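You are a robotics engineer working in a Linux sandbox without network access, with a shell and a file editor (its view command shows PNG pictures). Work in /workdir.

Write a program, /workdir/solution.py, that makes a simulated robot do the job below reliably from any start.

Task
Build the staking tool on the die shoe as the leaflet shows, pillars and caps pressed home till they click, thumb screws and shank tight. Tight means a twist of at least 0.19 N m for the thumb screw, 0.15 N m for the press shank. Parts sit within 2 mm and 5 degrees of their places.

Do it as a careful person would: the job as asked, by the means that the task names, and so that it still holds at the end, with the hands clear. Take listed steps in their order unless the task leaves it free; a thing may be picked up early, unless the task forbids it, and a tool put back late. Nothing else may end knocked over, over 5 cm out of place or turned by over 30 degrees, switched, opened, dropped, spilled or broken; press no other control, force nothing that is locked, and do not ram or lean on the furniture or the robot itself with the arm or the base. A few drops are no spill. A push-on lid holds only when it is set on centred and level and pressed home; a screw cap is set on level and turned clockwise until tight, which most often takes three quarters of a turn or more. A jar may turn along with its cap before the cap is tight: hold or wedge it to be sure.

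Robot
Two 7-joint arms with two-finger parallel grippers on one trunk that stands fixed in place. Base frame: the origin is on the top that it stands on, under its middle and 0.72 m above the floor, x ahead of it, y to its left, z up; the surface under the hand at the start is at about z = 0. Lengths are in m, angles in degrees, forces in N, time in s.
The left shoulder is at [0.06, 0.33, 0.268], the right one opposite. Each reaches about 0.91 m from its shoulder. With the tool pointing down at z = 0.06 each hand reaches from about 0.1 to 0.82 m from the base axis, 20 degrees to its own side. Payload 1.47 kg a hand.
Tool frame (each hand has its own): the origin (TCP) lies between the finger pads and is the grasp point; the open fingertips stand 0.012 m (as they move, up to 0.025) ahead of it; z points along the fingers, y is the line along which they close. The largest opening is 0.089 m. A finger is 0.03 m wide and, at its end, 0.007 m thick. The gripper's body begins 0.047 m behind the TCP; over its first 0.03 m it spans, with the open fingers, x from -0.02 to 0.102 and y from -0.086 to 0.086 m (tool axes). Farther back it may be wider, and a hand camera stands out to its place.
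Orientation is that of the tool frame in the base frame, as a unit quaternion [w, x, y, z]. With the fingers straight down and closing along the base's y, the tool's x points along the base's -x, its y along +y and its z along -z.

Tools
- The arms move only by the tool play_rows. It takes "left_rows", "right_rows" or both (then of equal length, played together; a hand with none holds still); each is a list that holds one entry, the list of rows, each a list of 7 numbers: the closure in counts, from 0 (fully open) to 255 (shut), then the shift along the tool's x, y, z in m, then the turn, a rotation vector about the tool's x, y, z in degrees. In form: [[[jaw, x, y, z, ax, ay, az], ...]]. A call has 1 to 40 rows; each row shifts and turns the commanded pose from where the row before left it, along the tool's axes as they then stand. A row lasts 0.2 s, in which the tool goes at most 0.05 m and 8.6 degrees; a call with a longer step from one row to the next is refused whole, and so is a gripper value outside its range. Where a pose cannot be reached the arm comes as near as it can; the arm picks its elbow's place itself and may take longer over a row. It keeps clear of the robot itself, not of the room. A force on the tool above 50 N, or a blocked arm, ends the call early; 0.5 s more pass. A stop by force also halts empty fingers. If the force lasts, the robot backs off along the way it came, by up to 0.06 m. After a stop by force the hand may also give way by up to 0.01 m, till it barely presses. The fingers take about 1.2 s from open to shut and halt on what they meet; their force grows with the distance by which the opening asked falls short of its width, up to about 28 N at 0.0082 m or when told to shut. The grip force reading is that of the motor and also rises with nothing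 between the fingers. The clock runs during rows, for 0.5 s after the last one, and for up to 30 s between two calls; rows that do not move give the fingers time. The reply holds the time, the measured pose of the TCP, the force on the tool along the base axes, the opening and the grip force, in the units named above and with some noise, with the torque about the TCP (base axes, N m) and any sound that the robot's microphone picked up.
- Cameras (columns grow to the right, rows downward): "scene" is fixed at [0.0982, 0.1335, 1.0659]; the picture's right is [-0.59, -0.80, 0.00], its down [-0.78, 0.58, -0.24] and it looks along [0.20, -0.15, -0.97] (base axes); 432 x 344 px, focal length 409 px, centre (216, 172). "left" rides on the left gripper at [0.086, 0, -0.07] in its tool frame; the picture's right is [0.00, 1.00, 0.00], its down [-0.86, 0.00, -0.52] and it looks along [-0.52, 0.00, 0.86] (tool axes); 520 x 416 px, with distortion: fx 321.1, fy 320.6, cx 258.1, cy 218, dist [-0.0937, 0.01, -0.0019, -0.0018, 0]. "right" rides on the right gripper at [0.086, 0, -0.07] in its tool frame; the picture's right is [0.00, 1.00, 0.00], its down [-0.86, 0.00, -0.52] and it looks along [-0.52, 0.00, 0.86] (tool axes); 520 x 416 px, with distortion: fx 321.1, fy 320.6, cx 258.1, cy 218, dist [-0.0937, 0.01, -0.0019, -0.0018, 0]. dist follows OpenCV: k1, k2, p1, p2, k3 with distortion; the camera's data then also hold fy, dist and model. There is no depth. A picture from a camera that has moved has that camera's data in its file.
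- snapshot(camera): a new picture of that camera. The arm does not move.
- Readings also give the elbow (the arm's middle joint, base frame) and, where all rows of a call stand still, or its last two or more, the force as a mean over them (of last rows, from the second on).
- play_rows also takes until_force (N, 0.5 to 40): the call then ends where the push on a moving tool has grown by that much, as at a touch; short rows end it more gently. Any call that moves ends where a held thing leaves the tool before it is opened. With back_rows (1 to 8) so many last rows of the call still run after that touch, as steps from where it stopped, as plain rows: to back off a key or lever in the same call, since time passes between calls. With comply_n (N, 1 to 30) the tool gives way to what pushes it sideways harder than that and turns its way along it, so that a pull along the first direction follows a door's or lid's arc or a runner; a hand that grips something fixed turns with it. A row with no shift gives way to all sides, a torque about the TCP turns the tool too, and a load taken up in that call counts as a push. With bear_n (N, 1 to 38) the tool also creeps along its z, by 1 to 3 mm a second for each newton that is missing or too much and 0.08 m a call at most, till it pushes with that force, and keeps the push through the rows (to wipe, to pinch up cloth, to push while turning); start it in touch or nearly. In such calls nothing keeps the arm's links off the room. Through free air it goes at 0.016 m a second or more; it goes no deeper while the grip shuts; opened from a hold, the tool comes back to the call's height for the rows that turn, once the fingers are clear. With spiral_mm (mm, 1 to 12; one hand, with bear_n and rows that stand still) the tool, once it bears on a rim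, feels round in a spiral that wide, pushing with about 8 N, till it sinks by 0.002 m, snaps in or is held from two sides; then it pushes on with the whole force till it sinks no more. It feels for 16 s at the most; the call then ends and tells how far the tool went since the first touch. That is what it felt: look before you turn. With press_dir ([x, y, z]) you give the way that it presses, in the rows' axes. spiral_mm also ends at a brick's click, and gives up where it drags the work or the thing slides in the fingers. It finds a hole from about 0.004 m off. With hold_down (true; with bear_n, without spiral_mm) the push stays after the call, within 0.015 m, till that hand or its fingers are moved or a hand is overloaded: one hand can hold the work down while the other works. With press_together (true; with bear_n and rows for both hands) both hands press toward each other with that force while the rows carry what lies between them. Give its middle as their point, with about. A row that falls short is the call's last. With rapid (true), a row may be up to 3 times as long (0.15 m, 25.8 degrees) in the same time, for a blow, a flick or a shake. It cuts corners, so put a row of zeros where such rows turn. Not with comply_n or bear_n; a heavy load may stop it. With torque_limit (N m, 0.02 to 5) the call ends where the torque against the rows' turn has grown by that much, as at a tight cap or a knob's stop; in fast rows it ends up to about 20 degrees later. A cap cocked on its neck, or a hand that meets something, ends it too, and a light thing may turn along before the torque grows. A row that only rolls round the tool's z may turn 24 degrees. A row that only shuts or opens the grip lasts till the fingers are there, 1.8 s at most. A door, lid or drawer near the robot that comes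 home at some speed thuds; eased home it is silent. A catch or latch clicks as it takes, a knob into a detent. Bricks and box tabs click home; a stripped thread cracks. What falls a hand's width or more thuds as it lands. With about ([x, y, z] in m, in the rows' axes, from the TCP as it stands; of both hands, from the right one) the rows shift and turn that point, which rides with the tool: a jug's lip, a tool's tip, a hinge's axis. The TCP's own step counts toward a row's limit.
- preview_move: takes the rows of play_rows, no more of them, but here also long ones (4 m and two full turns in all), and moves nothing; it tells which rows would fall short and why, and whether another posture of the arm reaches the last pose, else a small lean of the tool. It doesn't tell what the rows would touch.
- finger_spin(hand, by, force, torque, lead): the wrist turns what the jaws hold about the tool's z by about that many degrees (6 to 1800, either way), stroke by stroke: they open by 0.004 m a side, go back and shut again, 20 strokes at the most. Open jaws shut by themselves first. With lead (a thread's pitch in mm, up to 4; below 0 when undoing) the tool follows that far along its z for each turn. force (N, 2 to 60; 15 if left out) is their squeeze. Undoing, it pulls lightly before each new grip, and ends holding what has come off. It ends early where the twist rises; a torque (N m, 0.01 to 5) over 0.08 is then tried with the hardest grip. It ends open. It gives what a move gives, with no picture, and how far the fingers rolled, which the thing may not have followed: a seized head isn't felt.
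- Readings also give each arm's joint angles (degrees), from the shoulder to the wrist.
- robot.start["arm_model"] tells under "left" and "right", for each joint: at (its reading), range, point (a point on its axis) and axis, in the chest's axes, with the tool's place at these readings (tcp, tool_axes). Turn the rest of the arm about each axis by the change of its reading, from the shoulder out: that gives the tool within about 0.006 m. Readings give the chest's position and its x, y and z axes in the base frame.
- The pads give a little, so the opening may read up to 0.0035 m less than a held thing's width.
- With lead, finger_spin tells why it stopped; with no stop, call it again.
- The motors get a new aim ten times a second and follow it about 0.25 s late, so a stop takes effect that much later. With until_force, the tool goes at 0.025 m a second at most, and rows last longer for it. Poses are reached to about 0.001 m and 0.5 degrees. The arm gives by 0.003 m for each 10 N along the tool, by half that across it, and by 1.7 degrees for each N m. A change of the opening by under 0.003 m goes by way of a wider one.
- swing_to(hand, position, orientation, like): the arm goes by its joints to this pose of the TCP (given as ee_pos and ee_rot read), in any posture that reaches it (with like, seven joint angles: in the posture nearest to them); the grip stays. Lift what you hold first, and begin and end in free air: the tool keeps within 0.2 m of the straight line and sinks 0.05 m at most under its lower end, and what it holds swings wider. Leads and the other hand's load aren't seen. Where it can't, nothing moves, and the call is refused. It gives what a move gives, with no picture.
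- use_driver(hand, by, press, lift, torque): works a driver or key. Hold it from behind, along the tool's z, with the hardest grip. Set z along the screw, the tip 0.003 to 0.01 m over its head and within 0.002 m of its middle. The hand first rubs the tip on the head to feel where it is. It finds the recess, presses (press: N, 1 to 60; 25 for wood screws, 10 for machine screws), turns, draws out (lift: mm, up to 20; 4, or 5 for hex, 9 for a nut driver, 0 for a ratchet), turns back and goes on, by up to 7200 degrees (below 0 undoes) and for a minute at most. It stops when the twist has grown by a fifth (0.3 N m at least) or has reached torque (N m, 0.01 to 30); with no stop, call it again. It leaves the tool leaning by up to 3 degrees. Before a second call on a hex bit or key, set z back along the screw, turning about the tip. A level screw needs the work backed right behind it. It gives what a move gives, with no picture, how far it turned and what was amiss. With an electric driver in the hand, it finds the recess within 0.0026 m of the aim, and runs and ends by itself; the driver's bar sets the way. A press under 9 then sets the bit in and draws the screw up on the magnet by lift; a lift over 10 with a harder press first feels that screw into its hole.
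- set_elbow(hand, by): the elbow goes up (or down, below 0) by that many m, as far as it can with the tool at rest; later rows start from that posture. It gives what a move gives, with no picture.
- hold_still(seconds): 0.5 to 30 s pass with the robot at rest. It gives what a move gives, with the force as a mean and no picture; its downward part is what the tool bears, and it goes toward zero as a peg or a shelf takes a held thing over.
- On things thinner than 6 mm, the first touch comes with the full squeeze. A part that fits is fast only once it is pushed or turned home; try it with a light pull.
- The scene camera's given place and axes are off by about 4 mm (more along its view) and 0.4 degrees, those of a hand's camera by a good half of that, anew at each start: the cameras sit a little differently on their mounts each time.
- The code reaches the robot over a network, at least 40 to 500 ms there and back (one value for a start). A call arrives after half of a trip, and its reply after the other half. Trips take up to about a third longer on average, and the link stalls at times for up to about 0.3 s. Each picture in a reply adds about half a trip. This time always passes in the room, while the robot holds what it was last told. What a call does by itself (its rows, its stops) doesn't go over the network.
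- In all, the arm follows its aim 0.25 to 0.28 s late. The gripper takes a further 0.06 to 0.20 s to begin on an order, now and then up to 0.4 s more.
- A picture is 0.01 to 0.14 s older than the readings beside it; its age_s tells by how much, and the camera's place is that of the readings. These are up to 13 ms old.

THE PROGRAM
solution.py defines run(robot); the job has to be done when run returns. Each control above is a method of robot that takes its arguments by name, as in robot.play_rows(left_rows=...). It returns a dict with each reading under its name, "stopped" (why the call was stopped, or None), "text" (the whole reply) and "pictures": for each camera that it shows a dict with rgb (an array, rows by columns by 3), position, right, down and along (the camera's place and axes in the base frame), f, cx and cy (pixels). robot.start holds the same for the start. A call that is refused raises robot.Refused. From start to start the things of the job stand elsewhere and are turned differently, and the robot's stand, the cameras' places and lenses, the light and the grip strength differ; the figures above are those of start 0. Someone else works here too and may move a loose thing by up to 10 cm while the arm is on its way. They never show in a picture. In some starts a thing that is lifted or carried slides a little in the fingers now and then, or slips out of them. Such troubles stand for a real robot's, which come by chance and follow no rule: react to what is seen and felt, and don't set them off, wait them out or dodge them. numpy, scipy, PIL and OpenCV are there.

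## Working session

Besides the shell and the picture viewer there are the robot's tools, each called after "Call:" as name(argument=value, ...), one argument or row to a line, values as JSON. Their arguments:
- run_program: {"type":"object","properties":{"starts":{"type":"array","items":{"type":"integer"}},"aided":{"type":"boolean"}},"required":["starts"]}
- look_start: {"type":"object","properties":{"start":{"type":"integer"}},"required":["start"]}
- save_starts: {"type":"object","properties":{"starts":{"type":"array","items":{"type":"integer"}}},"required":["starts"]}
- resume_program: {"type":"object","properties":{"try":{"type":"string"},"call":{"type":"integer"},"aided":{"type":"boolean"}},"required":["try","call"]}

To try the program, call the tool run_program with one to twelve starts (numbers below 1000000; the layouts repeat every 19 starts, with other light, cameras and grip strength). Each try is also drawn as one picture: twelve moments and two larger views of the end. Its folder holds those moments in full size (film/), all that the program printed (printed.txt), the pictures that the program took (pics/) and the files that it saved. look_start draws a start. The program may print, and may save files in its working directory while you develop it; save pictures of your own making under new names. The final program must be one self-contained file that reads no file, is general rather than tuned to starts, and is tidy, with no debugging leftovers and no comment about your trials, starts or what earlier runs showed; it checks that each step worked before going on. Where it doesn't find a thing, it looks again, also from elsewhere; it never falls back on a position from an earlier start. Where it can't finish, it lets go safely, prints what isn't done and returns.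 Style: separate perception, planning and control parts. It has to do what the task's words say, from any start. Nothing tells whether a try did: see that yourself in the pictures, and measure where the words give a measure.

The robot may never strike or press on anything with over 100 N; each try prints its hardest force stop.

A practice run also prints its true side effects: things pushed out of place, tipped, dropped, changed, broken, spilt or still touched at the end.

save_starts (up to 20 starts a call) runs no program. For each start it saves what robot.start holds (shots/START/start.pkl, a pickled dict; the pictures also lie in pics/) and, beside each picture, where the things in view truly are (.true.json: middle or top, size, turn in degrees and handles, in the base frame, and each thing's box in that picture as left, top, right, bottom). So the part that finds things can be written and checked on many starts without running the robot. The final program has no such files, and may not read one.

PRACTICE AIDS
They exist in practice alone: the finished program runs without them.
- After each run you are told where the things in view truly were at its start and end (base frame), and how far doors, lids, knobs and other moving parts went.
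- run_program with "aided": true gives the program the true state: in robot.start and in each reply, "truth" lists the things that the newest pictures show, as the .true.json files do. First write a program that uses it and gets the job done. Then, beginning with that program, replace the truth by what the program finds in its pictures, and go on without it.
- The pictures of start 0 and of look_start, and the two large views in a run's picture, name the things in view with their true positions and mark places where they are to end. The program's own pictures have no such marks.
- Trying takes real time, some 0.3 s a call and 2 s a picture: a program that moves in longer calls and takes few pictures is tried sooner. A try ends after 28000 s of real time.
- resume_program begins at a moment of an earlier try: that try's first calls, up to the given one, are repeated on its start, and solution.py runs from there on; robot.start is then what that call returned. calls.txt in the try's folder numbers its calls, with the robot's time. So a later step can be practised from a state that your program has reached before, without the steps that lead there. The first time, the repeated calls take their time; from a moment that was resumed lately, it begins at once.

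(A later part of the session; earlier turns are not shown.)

View /workdir/tmp/m_left.png

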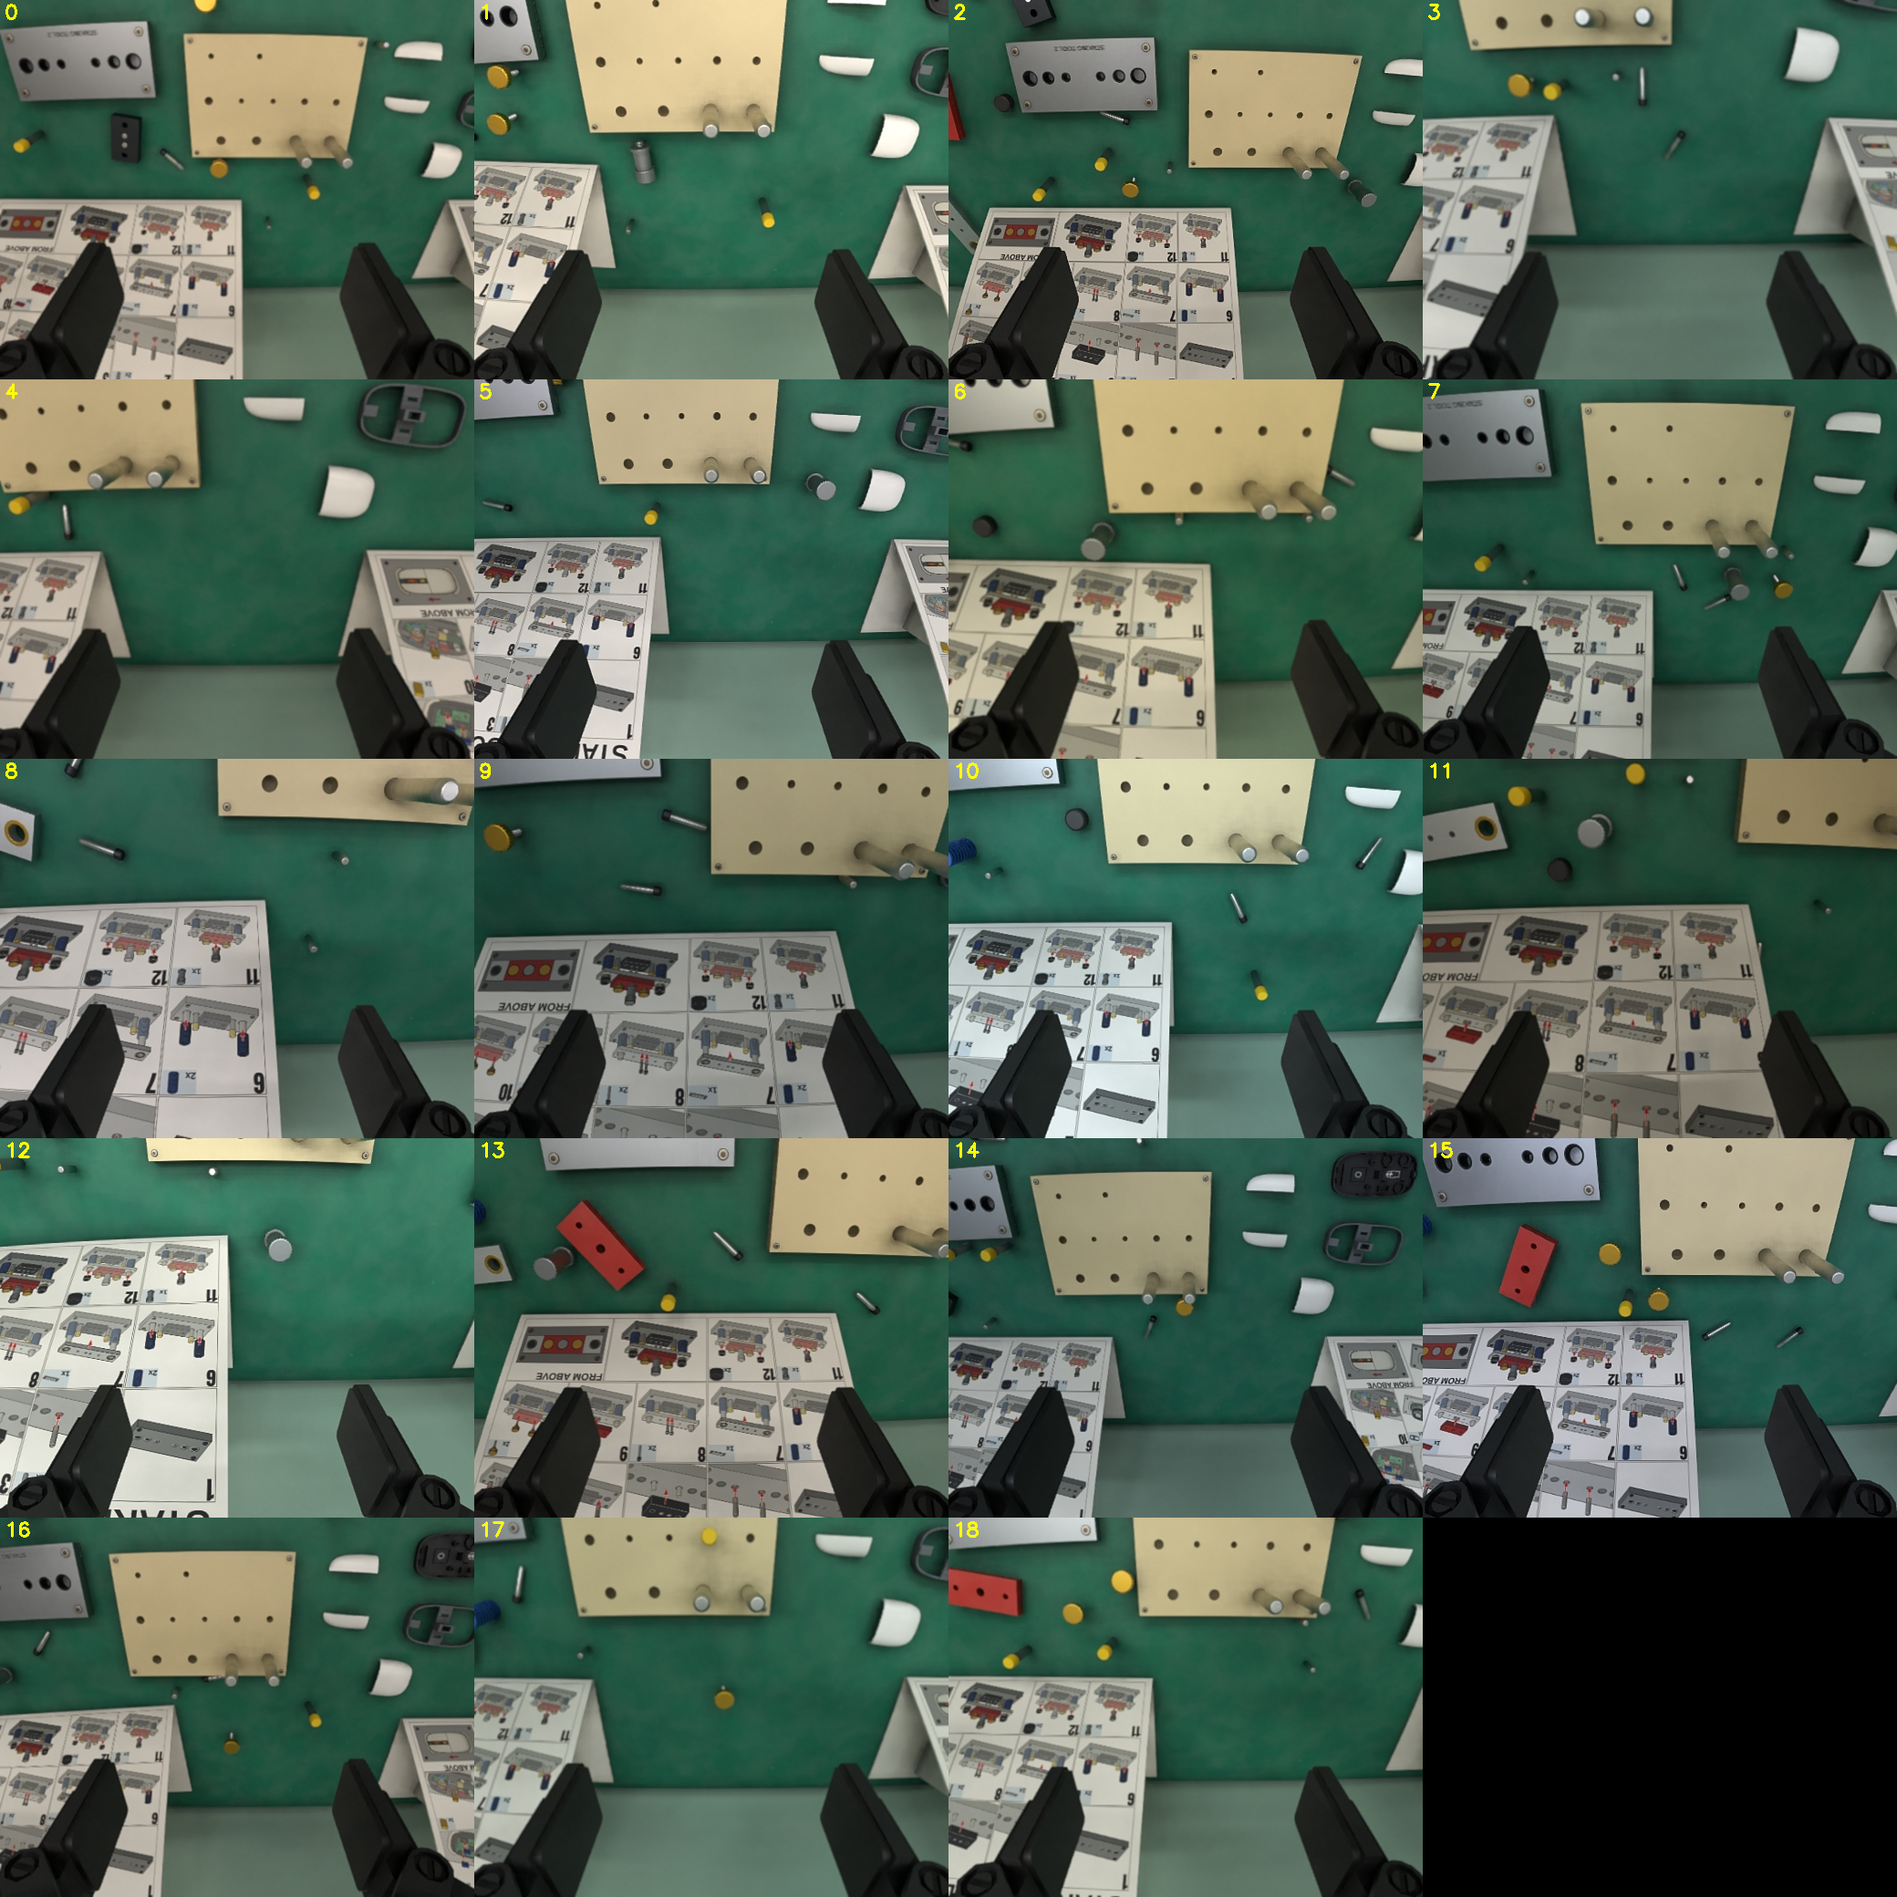

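```bash
cd /workdir; mkdir -p dev; cat > dev/base0.py <<'E'
import numpy as np, cv2, time, os, pickle
from scipy.spatial.transform import Rotation as Rot
np.set_printoptions(precision=4, suppress=True)
DOWN = np.diag([-1.,1,-1])
def rz(d): return Rot.from_euler('z',d,degrees=True).as_matrix()
def ry(d): return Rot.from_euler('y',d,degrees=True).as_matrix()
def rx(d): return Rot.from_euler('x',d,degrees=True).as_matrix()
def q2m(q): return Rot.from_quat([q[1],q[2],q[3],q[0]]).as_matrix()
def m2q(m):
    q=Rot.from_matrix(m).as_quat(); return [float(q[3]),float(q[0]),float(q[1]),float(q[2])]
class Arm:
    def __init__(s,robot,side):
        s.r=robot; s.side=side; s.jaw=0; s.upd(robot.start)
    def upd(s,rep):
        s.rep=rep
        s.p=np.array(rep[s.side+'_ee_pos']); s.R=q2m(rep[s.side+'_ee_rot'])
        return rep
    def rows(s,p,R,step=0.04,turn=8,jaw=None):
        p=np.array(p,float)
        if jaw is not None: s.jaw=jaw
        rv=Rot.from_matrix(s.R.T@R).as_rotvec(degrees=True)
        n=int(max(1,np.ceil(np.linalg.norm(p-s.p)/step),np.ceil(np.linalg.norm(rv)/turn)))
        rows=[]; Rc=s.R.copy(); dR=Rot.from_rotvec(rv/n,degrees=True).as_matrix()
        for i in range(n):
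            rows.append([int(s.jaw)]+list(map(float,Rc.T@(p-s.p)/n))+list(map(float,rv/n))); Rc=Rc@dR
        return rows
    def play(s,rows,**k):
        return s.upd(s.r.play_rows(**{s.side+'_rows':[rows]},**k))
    def go(s,p,R=None,step=0.04,turn=8,jaw=None,**k):
        R=s.R if R is None else R
        rows=s.rows(p,R,step,turn,jaw)
        for i in range(0,len(rows),40):
            rep=s.play(rows[i:i+40],**k)
            if rep['stopped']: break
        print('go',s.side,np.array(p),'err mm',(s.p-p)*1000,'deg',Rot.from_matrix(s.R@R.T).as_rotvec(degrees=True),rep['stopped'],rep['time_s'],rep[s.side+'_joint angles'])
        return rep
    def snap(s):
        return s.r.snapshot(camera=s.side)
CAM=np.array([0.086,0,-0.07])
E
cat dev/base0.py > solution.py; cat >> solution.py <<'E'
def run(robot):
    print(os.getcwd(), os.listdir('.'))
    L=Arm(robot,'left'); Rr=Arm(robot,'right')
    print([a for a in dir(robot) if not a.startswith('_')])
    t=time.time()
    rep=L.go([0.3,0.35,0.3]); print(rep['text']); print(rep.keys(), rep['pictures'].keys(), time.time()-t)
    n=np.array([-0.81,0,0.59]); up=np.array([0.59,0,0.81])
    R=ry(-23)@DOWN
    for s in [0.09,0.17,0.25]:
        for y in [-0.22,-0.12,-0.02,0.08]:
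            c=np.array([0.49,y,0])+up*s+n*0.16
            Rr.go(c-R@CAM,R)
            t=time.time(); rep=Rr.snap(); print(time.time()-t)
    print(rep['text'], rep.keys())
    Rr.go([0.33,0,0.2],DOWN)
    Rr.snap()
    R=ry(31)@DOWN
    Rr.go(np.array([0.31,0,0.2])-R@CAM,R); Rr.snap()
    robot.snapshot(camera='scene')
E
```

```text
(no output)
```

Call:
run_program(
  starts=[0],
  aided=true,
)

```text
start 0: the program ran to its end; ended at 28 s after 30 calls; force stops 0; side effects: none; picture: runs/003_start0/film.png
truly, at the start (base frame, m): anvil block middle [0.424, -0.009, 0.008], turned 169.0 degrees; punch plate middle [0.429, -0.344, 0.006], turned -71.0 degrees; backing plate middle [0.28, -0.35, 0.008], turned 39.0 degrees; dowel pin middle [0.569, 0.206, 0.015], turned 123.0 degrees; stop post middle [0.416, -0.142, 0.029], turned -15.0 degrees; die spring middle [0.192, -0.014, 0.024], turned -108.0 degrees; staking punch middle [0.209, 0.367, 0.004], turned 62.0 degrees; dowel pin middle [0.295, 0.333, 0.015], turned -110.0 degrees; stop post middle [0.49, 0.263, 0.029], turned 170.0 degrees; die spring middle [0.299, -0.457, 0.024], turned -134.0 degrees; staking punch middle [0.459, 0.054, 0.004], turned -48.0 degrees; guide pillar middle [0.423, 0.285, 0.05], turned -90.0 degrees; thumb screw middle [0.46, 0.127, 0.02], turned 23.0 degrees; pillar cap middle [0.069, -0.194, 0.008], turned 174.0 degrees; guide pillar middle [0.423, 0.235, 0.05], turned -90.0 degrees; thumb screw middle [0.253, 0.117, 0.02], turned 132.0 degrees
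truly, at the end (base frame, m): anvil block middle [0.424, -0.009, 0.008], turned 169.0 degrees; backing plate middle [0.28, -0.35, 0.008], turned 39.0 degrees; dowel pin middle [0.569, 0.206, 0.015], turned 123.0 degrees; stop post middle [0.416, -0.142, 0.029], turned -15.0 degrees; die spring middle [0.192, -0.014, 0.024], turned -108.0 degrees; staking punch middle [0.209, 0.367, 0.004], turned 62.0 degrees; dowel pin middle [0.295, 0.333, 0.015], turned -110.0 degrees; stop post middle [0.49, 0.263, 0.029], turned 170.0 degrees; die spring middle [0.299, -0.457, 0.024], turned -134.0 degrees; staking punch middle [0.459, 0.054, 0.004], turned -48.0 degrees; guide pillar middle [0.423, 0.285, 0.05], turned -90.0 degrees; thumb screw middle [0.46, 0.127, 0.02], turned 23.0 degrees; pillar cap middle [0.069, -0.194, 0.008], turned 174.0 degrees; guide pillar middle [0.423, 0.235, 0.05], turned -90.0 degrees; thumb screw middle [0.253, 0.117, 0.02], turned 132.0 degrees; pillar cap middle [0.184, -0.161, 0.008], turned -132.0 degrees
est position', 'chest axes', 'truth', 'pictures']) dict_keys([]) 2.053968667984009
go right [ 0.52   -0.22    0.1365] err mm [ 0.1854 -3.6     1.2325] deg [-0.0894  0.4026 -0.1351] None 4.1 [83.6, -6.3, -71.7, 143.3, -32.7, 19.1, -139.9]
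1.1483738422393799
go right [ 0.52   -0.12    0.1365] err mm [-0.0146  2.3     0.7325] deg [-0.0457 -0.429   0.2246] None 5.6 [91.1, 8.9, -64.4, 137.0, -9.1, 18.5, -143.6]
1.4248216152191162
go right [ 0.52   -0.02    0.1365] err mm [ 0.7854 -0.8    -2.0675] deg [ 0.2703  0.043  -0.1789] None 7.1 [87.3, 20.4, -51.6, 124.7, 3.6, 24.3, -142.7]
1.2280068397521973
go right [0.52   0.08   0.1365] err mm [-5.5146  1.3     1.2325] deg [-0.314   0.043  -0.1808] None 8.6 [86.6, 31.3, -45.1, 108.0, 7.8, 33.5, -137.0]
1.1563749313354492
go right [ 0.5672 -0.22    0.2013] err mm [ 5.0854 -0.1    -1.1675] deg [0.0666 0.043  0.2474] None 11.1 [77.4, -1.8, -64.2, 130.9, -13.8, 28.0, -156.4]
1.2856085300445557
go right [ 0.5672 -0.12    0.2013] err mm [1.1854 1.1    0.5325] deg [-0.0228  0.043   0.1123] None 12.6 [84.4, 8.9, -60.8, 124.1, -3.6, 30.6, -152.0]
1.0496981143951416
go right [ 0.5672 -0.02    0.2013] err mm [ 0.4854 -1.3     0.1325] deg [-0.0228  0.043   0.1123] None 14.1 [83.4, 20.7, -52.9, 112.2, 5.8, 35.7, -149.1]
1.1420071125030518
go right [0.5672 0.08   0.2013] err mm [-2.5146 -1.3    -1.7675] deg [ 0.0685 -0.0692 -0.3368] None 15.6 [81.0, 32.6, -46.4, 95.5, 10.7, 43.4, -143.4]
1.0773019790649414
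go right [ 0.6144 -0.22    0.2661] err mm [-2.2146  3.8     4.9325] deg [ 0.1351  0.043  -0.0894] None 18.1 [71.1, 2.7, -58.9, 116.2, -3.8, 39.9, -164.7]
1.289139986038208
go right [ 0.6144 -0.12    0.2661] err mm [ 2.7854  1.7    -4.0675] deg [-0.0228 -0.0692  0.1123] None 19.6 [75.4, 14.5, -56.3, 108.6, 5.4, 41.6, -161.2]
1.1286849975585938
go right [ 0.6144 -0.02    0.2661] err mm [-0.1146 -0.9     0.6325] deg [-0.0457  0.043   0.2246] None 21.2 [75.8, 24.6, -51.6, 96.2, 10.4, 47.8, -155.4]
1.0960638523101807
go right [0.6144 0.08   0.2661] err mm [ 0.4854 -1.8    -0.0675] deg [-0.1351  0.043   0.0894] None 22.8 [72.3, 37.6, -46.6, 76.7, 15.2, 56.7, -149.4]
1.1872620582580566
taken dict_keys(['stopped', 'text', 'taken', 'truth', 'pictures'])
go right [0.33 0.   0.2 ] err mm [ 1.2  1.  -2.8] deg [-0.1146 -0.1146 -0.1146] None 25.4 [102.8, -9.3, -50.3, 128.6, -8.6, 57.7, -122.4]
go right [0.3477 0.     0.0957] err mm [ 0.5363 -1.5     0.295 ] deg [ 0.3314  0.1034 -0.0919] None 27.1 [79.7, 30.5, -46.7, 109.4, 38.2, 81.7, -164.9]
```

```bash
cd /workdir; ls runs/003_start0 runs/003_start0/pics; head -c 2500 runs/003_start0/printed.txt; head -20 runs/003_start0/calls.txt; cat > dev/mosaic.py <<'E'
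import sys, cv2, numpy as np, os
def mosaic(files,out,cols=3,scale=1.0,flip=False,crop=None):
    ims=[]
    for f in files:
        im=cv2.imread(f)
        if crop: im=im[crop[1]:crop[3],crop[0]:crop[2]]
        if flip: im=im[::-1,::-1]
        im=cv2.resize(im,None,fx=scale,fy=scale,interpolation=cv2.INTER_CUBIC if scale>1 else cv2.INTER_AREA)
        cv2.putText(im,os.path.basename(f)[:-4],(3,14),0,0.5,(0,255,255),1)
        ims.append(im)
    h=max(i.shape[0] for i in ims); w=max(i.shape[1] for i in ims)
    ims=[cv2.copyMakeBorder(i,0,h-i.shape[0],0,w-i.shape[1],0) for i in ims]
    while len(ims)%cols: ims.append(ims[0]*0)
    cv2.imwrite(out,np.vstack([np.hstack(ims[r:r+cols]) for r in range(0,len(ims),cols)]))
if __name__=='__main__':
    import argparse
    a=argparse.ArgumentParser(); a.add_argument('files',nargs='+'); a.add_argument('-c',type=int,default=3); a.add_argument('-s',type=float,default=1); a.add_argument('-f',action='store_true'); a.add_argument('-o',default='/workdir/tmp/m.png'); a.add_argument('--crop',type=int,nargs=4)
    a=a.parse_args(); mosaic(a.files,a.o,a.c,a.s,a.f,a.crop)
E
```

```text
runs/003_start0:
calls.txt
film
film.png
pics
printed.txt
solution.py

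runs/003_start0/pics:
000_left.json
000_left.png
000_right.json
000_right.png
000_scene.json
000_scene.png
003_right.json
003_right.png
006_right.json
006_right.png
008_right.json
008_right.png
010_right.json
010_right.png
013_right.json
013_right.png
015_right.json
015_right.png
017_right.json
017_right.png
019_right.json
019_right.png
022_right.json
022_right.png
024_right.json
024_right.png
026_right.json
026_right.png
028_right.json
028_right.png
031_right.json
031_right.png
033_right.json
033_right.png
034_scene.json
034_scene.png
/workdir/runs/003_start0 ['.link', 'solution.py', 'printed.txt', 'pics']
['Refused', 'start']
go left [0.3  0.35 0.3 ] err mm [ 1.  -1.7  2.6] deg [0. 0. 0.] None 2.6 [46.0, -59.1, -29.8, 141.4, -25.3, 93.7, -152.1]
time_s: 2.6
left_ee_pos: [0.301, 0.3483, 0.3026]
left_ee_rot: [0.0, 0.0, 1.0, 0.0]
left_force: [0.4, 0.1, -0.4]
left_torque: [-0.02, 0.01, -0.03]
left_opening: 0.0887
left_finger_force: 0.2
left_joint angles: [46.0, -59.1, -29.8, 141.4, -25.3, 93.7, -152.1]
left_elbow: [-0.081, 0.5122, 0.4565]
right_ee_pos: [0.416, -0.2028, 0.2522]
right_ee_rot: [0.0, 0.0, 1.0, 0.0]
right_force: [-0.6, 0.5, -0.1]
right_torque: [-0.01, 0.02, 0.05]
right_opening: 0.0884
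right_finger_force: 0.1
right_joint angles: [78.8, -30.9, -50.0, 130.5, -24.4, 72.2, -138.8]
right_elbow: [0.0768, -0.4578, 0.5365]
left joints allow a turn about the tool's z of: [90.0, -360.0]
chest position: [-0.0001, 0.0001, 0.2682]
chest axes: [[1.0, 0.0, 0.0], [0.0, 1.0, 0.0], [0.0, 0.0, 1.0]]
dict_keys(['stopped', 'text', 'time_s', 'left_ee_pos', 'left_ee_rot', 'left_force', 'left_torque', 'left_opening', 'left_finger_force', 'left_joint angles', 'left_elbow', 'right_ee_pos', 'right_ee_rot', 'right_force', 'right_torque', 'right_opening', 'right_finger_force', 'right_joint angles', 'right_elbow', "left joints allow a turn about the tool's z of", 'chest position', 'chest axes', 'truth', 'pictures']) dict_keys([]) 2.053968667984009
go right [ 0.52   -0.22    0.1365] err mm [ 0.1854 -3.6     1.2325] deg [-0.0894  0.4026 -0.1351] None 4.1 [83.6, -6.3, -71.7, 143.3, -32.7, 19.1, -139.9]
1.1483738422393799
go right [ 0.52   -0.12    0.1365] err mm [-0.0146  2.3     0.7325] deg [-0.0457 -0.429   0.2246] None 5.6 [91.1, 8.9, -64.4, 137.0, -9.1, 18.5, -143.6]
1.4248216152191162
go right [ 0.52   -0.02    0.1365] err mm [ 0.7854 -0.8    -2.0675] deg [ 0.2703  0.043  -0.1789] None 7.1 [87.3, 20.4, -51.6, 124.7, 3.6, 24.3, -142.7]
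1.2280068397521973
go right [0.52   0.08   0.1365] err mm [-5.5146  1.3     1.2325] deg [-0.314   0.043  -0.1808] None 8.6 [86.6, 31.3, -45.1, 108.0, 7.8, 33.5, -137.0]
1.1563749313354492
go right [ 0.5672 -0.22    0.2013] err mm [ 5.0854 -0.1    -1.1675] deg [0.0666 0.043  0.2474] None 11.1 [77.4, -1.8, -64.2, 130.9, -13.8, 28.0, -156.4]
1.2856085300445557
go right [ 0.5672 -0.12    0.2013] err mm [1.1854 1.1    0.5325] deg [-0.0228  0.043   0.1123] None 12.6 [84.4, 8.9, -60.8, 124.1, -3.6, 30.6, -152.0]
1.0496981143951416
go right [ 0.5672 -0.02    0.2013] err mm [ 0.4854 -1 2.6 s play_rows
2 4.1 s play_rows
3 4.2 s snapshot
4 5.6 s play_rows
5 5.7 s snapshot
6 7.1 s play_rows
7 7.2 s snapshot
8 8.6 s play_rows
9 8.8 s snapshot
10 11.1 s play_rows
11 11.3 s snapshot
12 12.6 s play_rows
13 12.8 s snapshot
14 14.1 s play_rows
15 14.3 s snapshot
16 15.6 s play_rows
17 15.8 s snapshot
18 18.1 s play_rows
19 18.3 s snapshot
20 19.6 s play_rows
```

```bash
cd /workdir/runs/003_start0/pics; python3 /workdir/dev/mosaic.py -f -c 4 028_right.png 026_right.png 024_right.png 022_right.png 019_right.png 017_right.png 015_right.png 013_right.png 010_right.png 008_right.png 006_right.png 003_right.png; python3 /workdir/dev/mosaic.py -f -c 2 -s 1.6 -o /workdir/tmp/m2.png 031_right.png 033_right.png
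```

```text
(no output)
```

View /workdir/tmp/m.png

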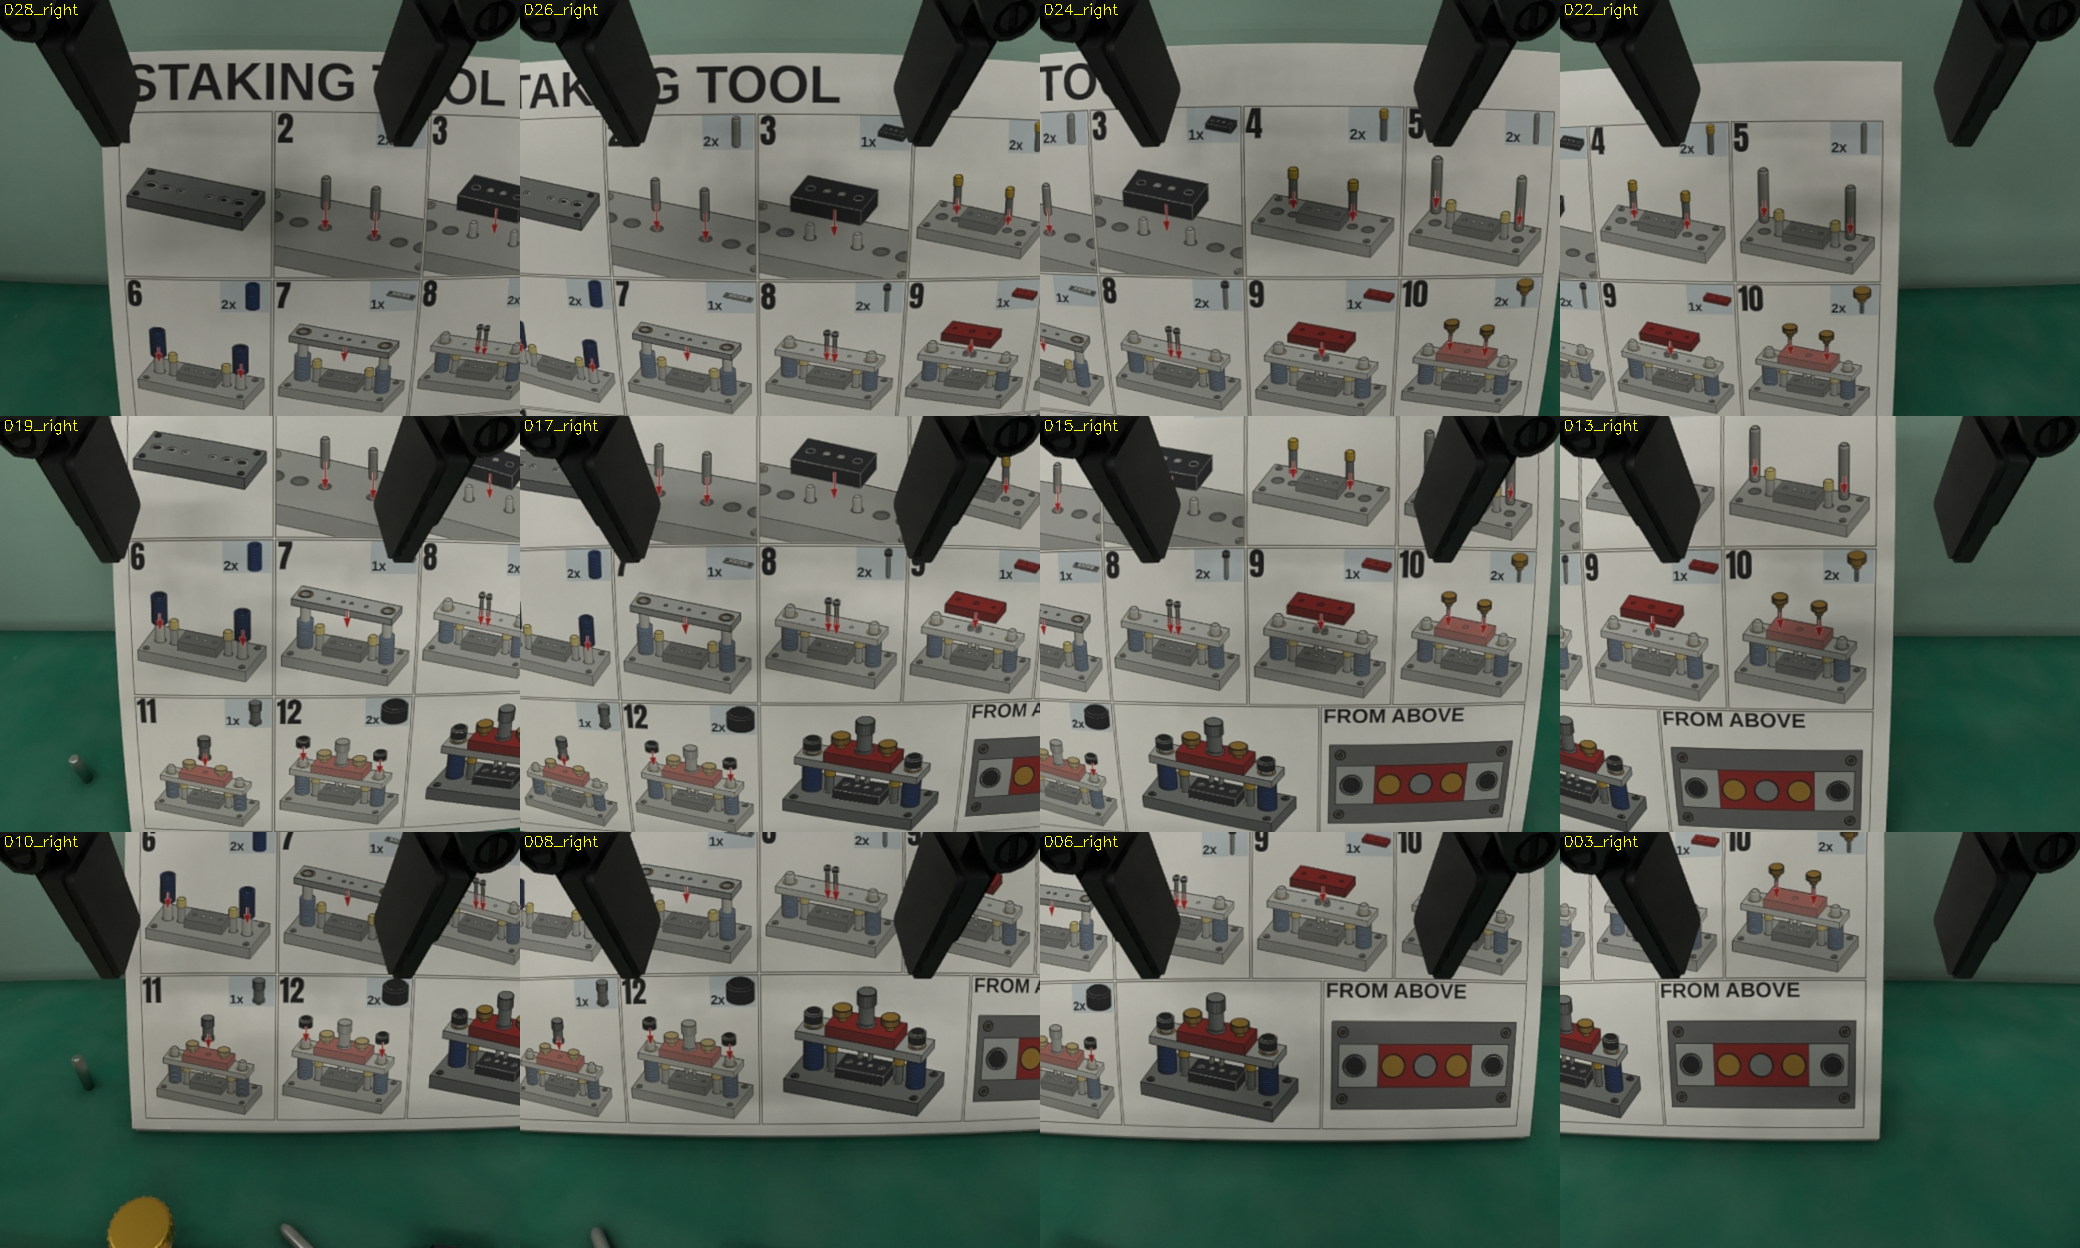

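View /workdir/tmp/m2.png

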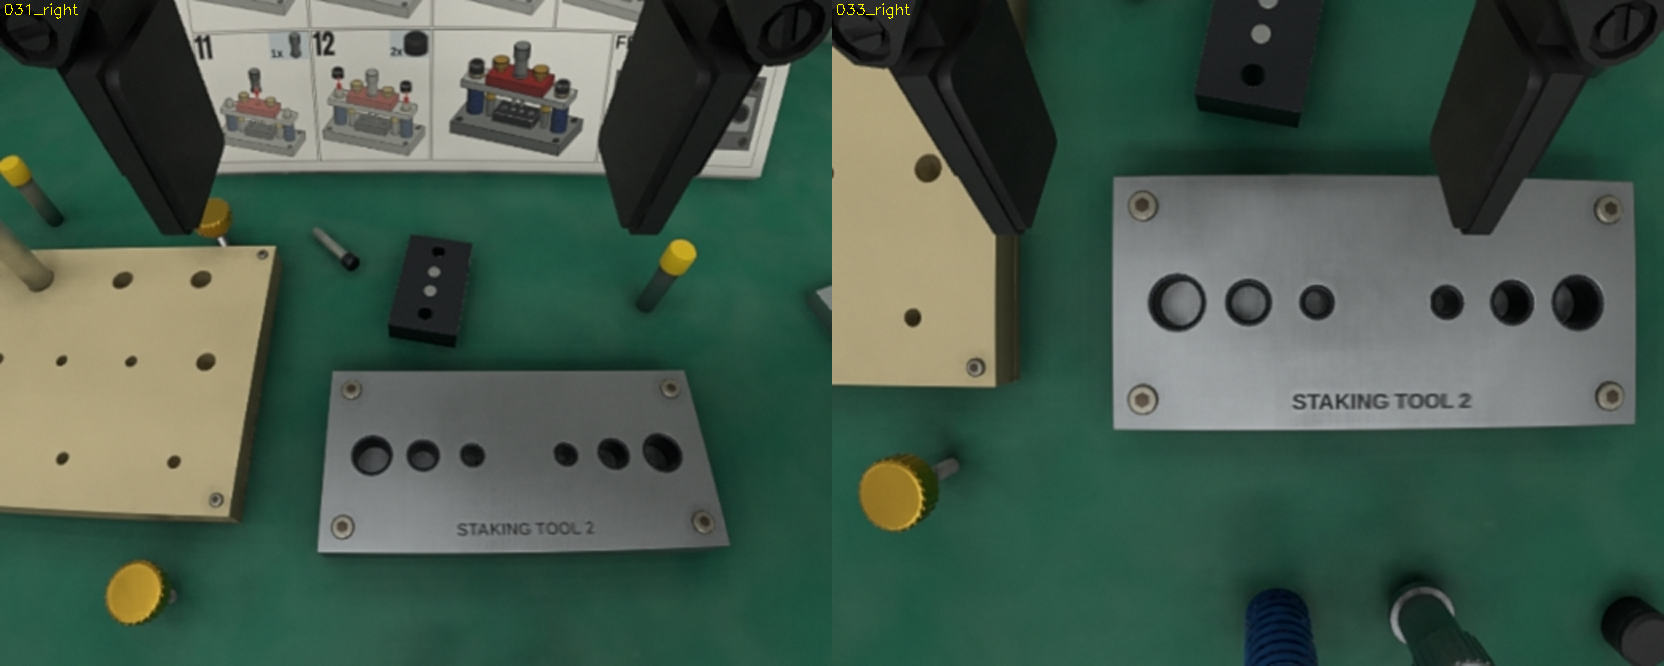

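```bash
cd /workdir; cat > dev/rec.py <<'E'
class Rec:
    """Logs all calls and replies to log.pkl in the run folder."""
    def __init__(s,robot):
        s._r=robot; s.start=robot.start; s.Refused=robot.Refused
        s._f=open('log.pkl','wb'); s._dump('start',{},robot.start)
    def _dump(s,n,k,rep):
        pickle.dump((n,k,rep),s._f); s._f.flush()
    def __getattr__(s,n):
        f=getattr(s._r,n)
        def g(**k):
            rep=f(**k); s._dump(n,k,rep); return rep
        return g
E
cat dev/base0.py dev/rec.py > solution.py; cat >> solution.py <<'E'
CAMR=np.array([[0,1,0],[-0.8549,0,-0.5188],[-0.5188,0,0.8549]]).T
def view(A,target,dist,yaw,pitch):
    # pitch: camera axis from vertical
    R=rz(yaw)@ry(31.25-pitch)@DOWN
    along=R@CAMR[:,2]
    c=np.array(target)-along*dist
    p=c-R@CAM
    A.go(p,R); A.play([[A.jaw,0,0,0,0,0,0]]*3)
    print('   settled',(A.p-p)*1000,Rot.from_matrix(A.R@R.T).as_rotvec(degrees=True),A.rep[A.side+" joints allow a turn about the tool's z of"] if A.side+" joints allow a turn about the tool's z of" in A.rep else '')
    A.snap()
def run(robot):
    robot=Rec(robot)
    L=Arm(robot,'left'); Rr=Arm(robot,'right')
    p0=L.p.copy()
    for i in range(3):
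        L.play([[0,0,0.04,0,0,0,0]]*2); print(L.p-p0)
    for i in range(6):
        L.play([[0,0,0,0,0,0,0]]); print(L.p-p0,L.rep['time_s'])
    for i in range(6):
        L.play([[0,0.0002,0,0,0,0,0]]); print(L.p-p0,L.rep['time_s'])
    L.go([0.3,0.45,0.3])
    S=[0.31,-0.025,0.022]
    for A in (Rr,L):
        for yaw,pitch,d in [(0,0,0.25),(0,0,0.18),(0,30,0.2),(45,30,0.22),(90,25,0.22),(90,0,0.2),(0,45,0.22),(-45,30,0.22),(-90,25,0.22),(-90,0,0.2),(0,-15,0.22)]:
            view(A,S,d,yaw,pitch)
        A.go([0.3,0.45 if A is L else -0.45,0.3],DOWN)
E
```

```text
(no output)
```

Call:
run_program(
  starts=[0],
  aided=true,
)

```text
start 0: the program ran to its end; ended at 99 s after 84 calls; force stops 0; side effects: none; picture: runs/004_start0/film.png
truly, at the start (base frame, m): anvil block middle [0.424, -0.009, 0.008], turned 169.0 degrees; punch plate middle [0.429, -0.344, 0.006], turned -71.0 degrees; backing plate middle [0.28, -0.35, 0.008], turned 39.0 degrees; dowel pin middle [0.569, 0.206, 0.015], turned 123.0 degrees; stop post middle [0.416, -0.142, 0.029], turned -15.0 degrees; die spring middle [0.192, -0.014, 0.024], turned -108.0 degrees; staking punch middle [0.209, 0.367, 0.004], turned 62.0 degrees; dowel pin middle [0.295, 0.333, 0.015], turned -110.0 degrees; stop post middle [0.49, 0.263, 0.029], turned 170.0 degrees; die spring middle [0.299, -0.457, 0.024], turned -134.0 degrees; staking punch middle [0.459, 0.054, 0.004], turned -48.0 degrees; guide pillar middle [0.423, 0.285, 0.05], turned -90.0 degrees; thumb screw middle [0.46, 0.127, 0.02], turned 23.0 degrees; pillar cap middle [0.069, -0.194, 0.008], turned 174.0 degrees; guide pillar middle [0.423, 0.235, 0.05], turned -90.0 degrees; thumb screw middle [0.253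, 0.117, 0.02], turned 132.0 degrees
truly, at the end (base frame, m): anvil block middle [0.424, -0.009, 0.008], turned 169.0 degrees; punch plate middle [0.429, -0.344, 0.006], turned -71.0 degrees; backing plate middle [0.28, -0.35, 0.008], turned 39.0 degrees; stop post middle [0.416, -0.142, 0.029], turned -15.0 degrees; die spring middle [0.192, -0.014, 0.024], turned -108.0 degrees; staking punch middle [0.209, 0.367, 0.004], turned 62.0 degrees; stop post middle [0.49, 0.263, 0.029], turned 170.0 degrees; die spring middle [0.299, -0.457, 0.024], turned -134.0 degrees; staking punch middle [0.459, 0.054, 0.004], turned -48.0 degrees; guide pillar middle [0.423, 0.285, 0.05], turned -90.0 degrees; thumb screw middle [0.46, 0.127, 0.02], turned 23.0 degrees; pillar cap middle [0.069, -0.194, 0.008], turned 174.0 degrees; guide pillar middle [0.423, 0.235, 0.05], turned -90.0 degrees; thumb screw middle [0.253, 0.117, 0.02], turned 132.0 degrees; pillar cap middle [0.184, -0.161, 0.008], turned -132.0 degrees; press shank middle [0.198, -0.069, 0.028], turned 32.0 degrees
0.1103] [20.0, -350.0]
go left [ 0.3472 -0.025   0.0975] err mm [ 0.7969  0.4    -0.8423] deg [ 0.0795  0.2156 -0.1413] None 63.8 [72.8, 30.7, -37.1, 104.9, 35.9, 81.4, -160.2]
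   settled [ 0.3969  0.5    -0.5423] [-0.0309  0.1845 -0.1103] [20.0, -350.0]
go left [ 0.2944 -0.025   0.1233] err mm [ 1.7529 -0.6     1.3566] deg [ 0.     -0.2187  0.    ] None 66.7 [98.0, 1.1, -42.0, 134.4, 2.2, 45.4, -125.5]
   settled [ 1.7529 -0.8     1.1566] [ 0.     -0.2187  0.    ] [50.0, -300.0]
go left [ 0.2919 -0.0431  0.1407] err mm [-0.431  -1.731   0.5363] deg [ 0.2605 -0.2728  0.1781] None 70.1 [96.9, 1.4, -39.1, 131.1, 2.4, 47.7, -78.6]
   settled [-0.331  -1.631   0.5363] [ 0.2158 -0.1685  0.0279] [90.0, -250.0]
go left [ 0.31   -0.0401  0.1424] err mm [-0.5     2.314   1.9607] deg [-0.3164  0.0986  0.3192] None 73.6 [92.8, -2.0, -38.2, 135.1, 3.9, 41.2, -37.9]
   settled [-1.      2.214   1.8607] [-0.2355  0.0177  0.3236] [130.0, -210.0]
go left [0.31   0.0122 0.1175] err mm [ 0.2    -1.4025 -1.5424] deg [ 0.1714  0.2809 -0.4991] None 76.6 [103.1, -18.6, -56.9, 157.6, 31.8, 12.3, -75.7]
   settled [ 0.3    -1.6025 -1.5424] [ 0.3276  0.1686 -0.2996] [170.0, -270.0]
go left [ 0.2546 -0.025   0.13  ] err mm [-0.8048  1.2     0.2934] deg [-0.1137 -0.1448 -0.0137] None 81.3 [94.6, -8.2, -28.5, 144.0, -26.2, 40.4, -94.2]
   settled [-0.7048  1.2     0.2934] [-0.1412 -0.1448  0.2137] [80.0, -270.0]
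go left [ 0.2919 -0.0069  0.1407] err mm [ 0.469   1.231  -0.0637] deg [-0.234   0.087  -0.0257] None 84.8 [101.4, -5.6, -45.9, 136.5, -4.7, 48.6, -166.2]
   settled [0.369  1.331  0.5363] [-0.3398  0.1309 -0.0246] [10.0, -340.0]
go left [ 0.31   -0.0099  0.1424] err mm [-0.5    -1.414  -0.9393] deg [ 0.1546  0.0897 -0.1574] None 88.3 [154.0, -50.2, -85.0, 125.1, -53.1, 78.1, -175.5]
   settled [-0.5    -0.714  -0.0393] [ 0.4782 -0.0721 -0.1662] [0.0, -360.0]
go left [ 0.31   -0.0622  0.1175] err mm [-0.6    23.1025 11.7576] deg [-11.7926  -0.0782  -0.0219] None 91.1 [175.3, -55.6, -94.5, 108.9, -55.1, 95.2, -171.5]
   settled [-0.5    23.6025 11.5576] [-11.7926  -0.0782  -0.0219] [10.0, -340.0]
go left [ 0.3758 -0.025   0.124 ] err mm [-63.1389 -12.8      5.5231] deg [-20.5545 -20.6325 -85.4442] None 93.5 [175.1, -64.5, -89.5, 106.8, -60.2, 102.4, -166.5]
   settled [-63.3389 -12.5      5.4231] [-20.5545 -20.6325 -85.4442] [10.0, -340.0]
go left [0.3  0.45 0.3 ] err mm [-0.2  0.2 -1.8] deg [ 0.4584 -0.2292 -0.3438] None 99.0 [74.8, -90.3, -38.3, 133.5, -49.7, 125.1, -139.1]
```

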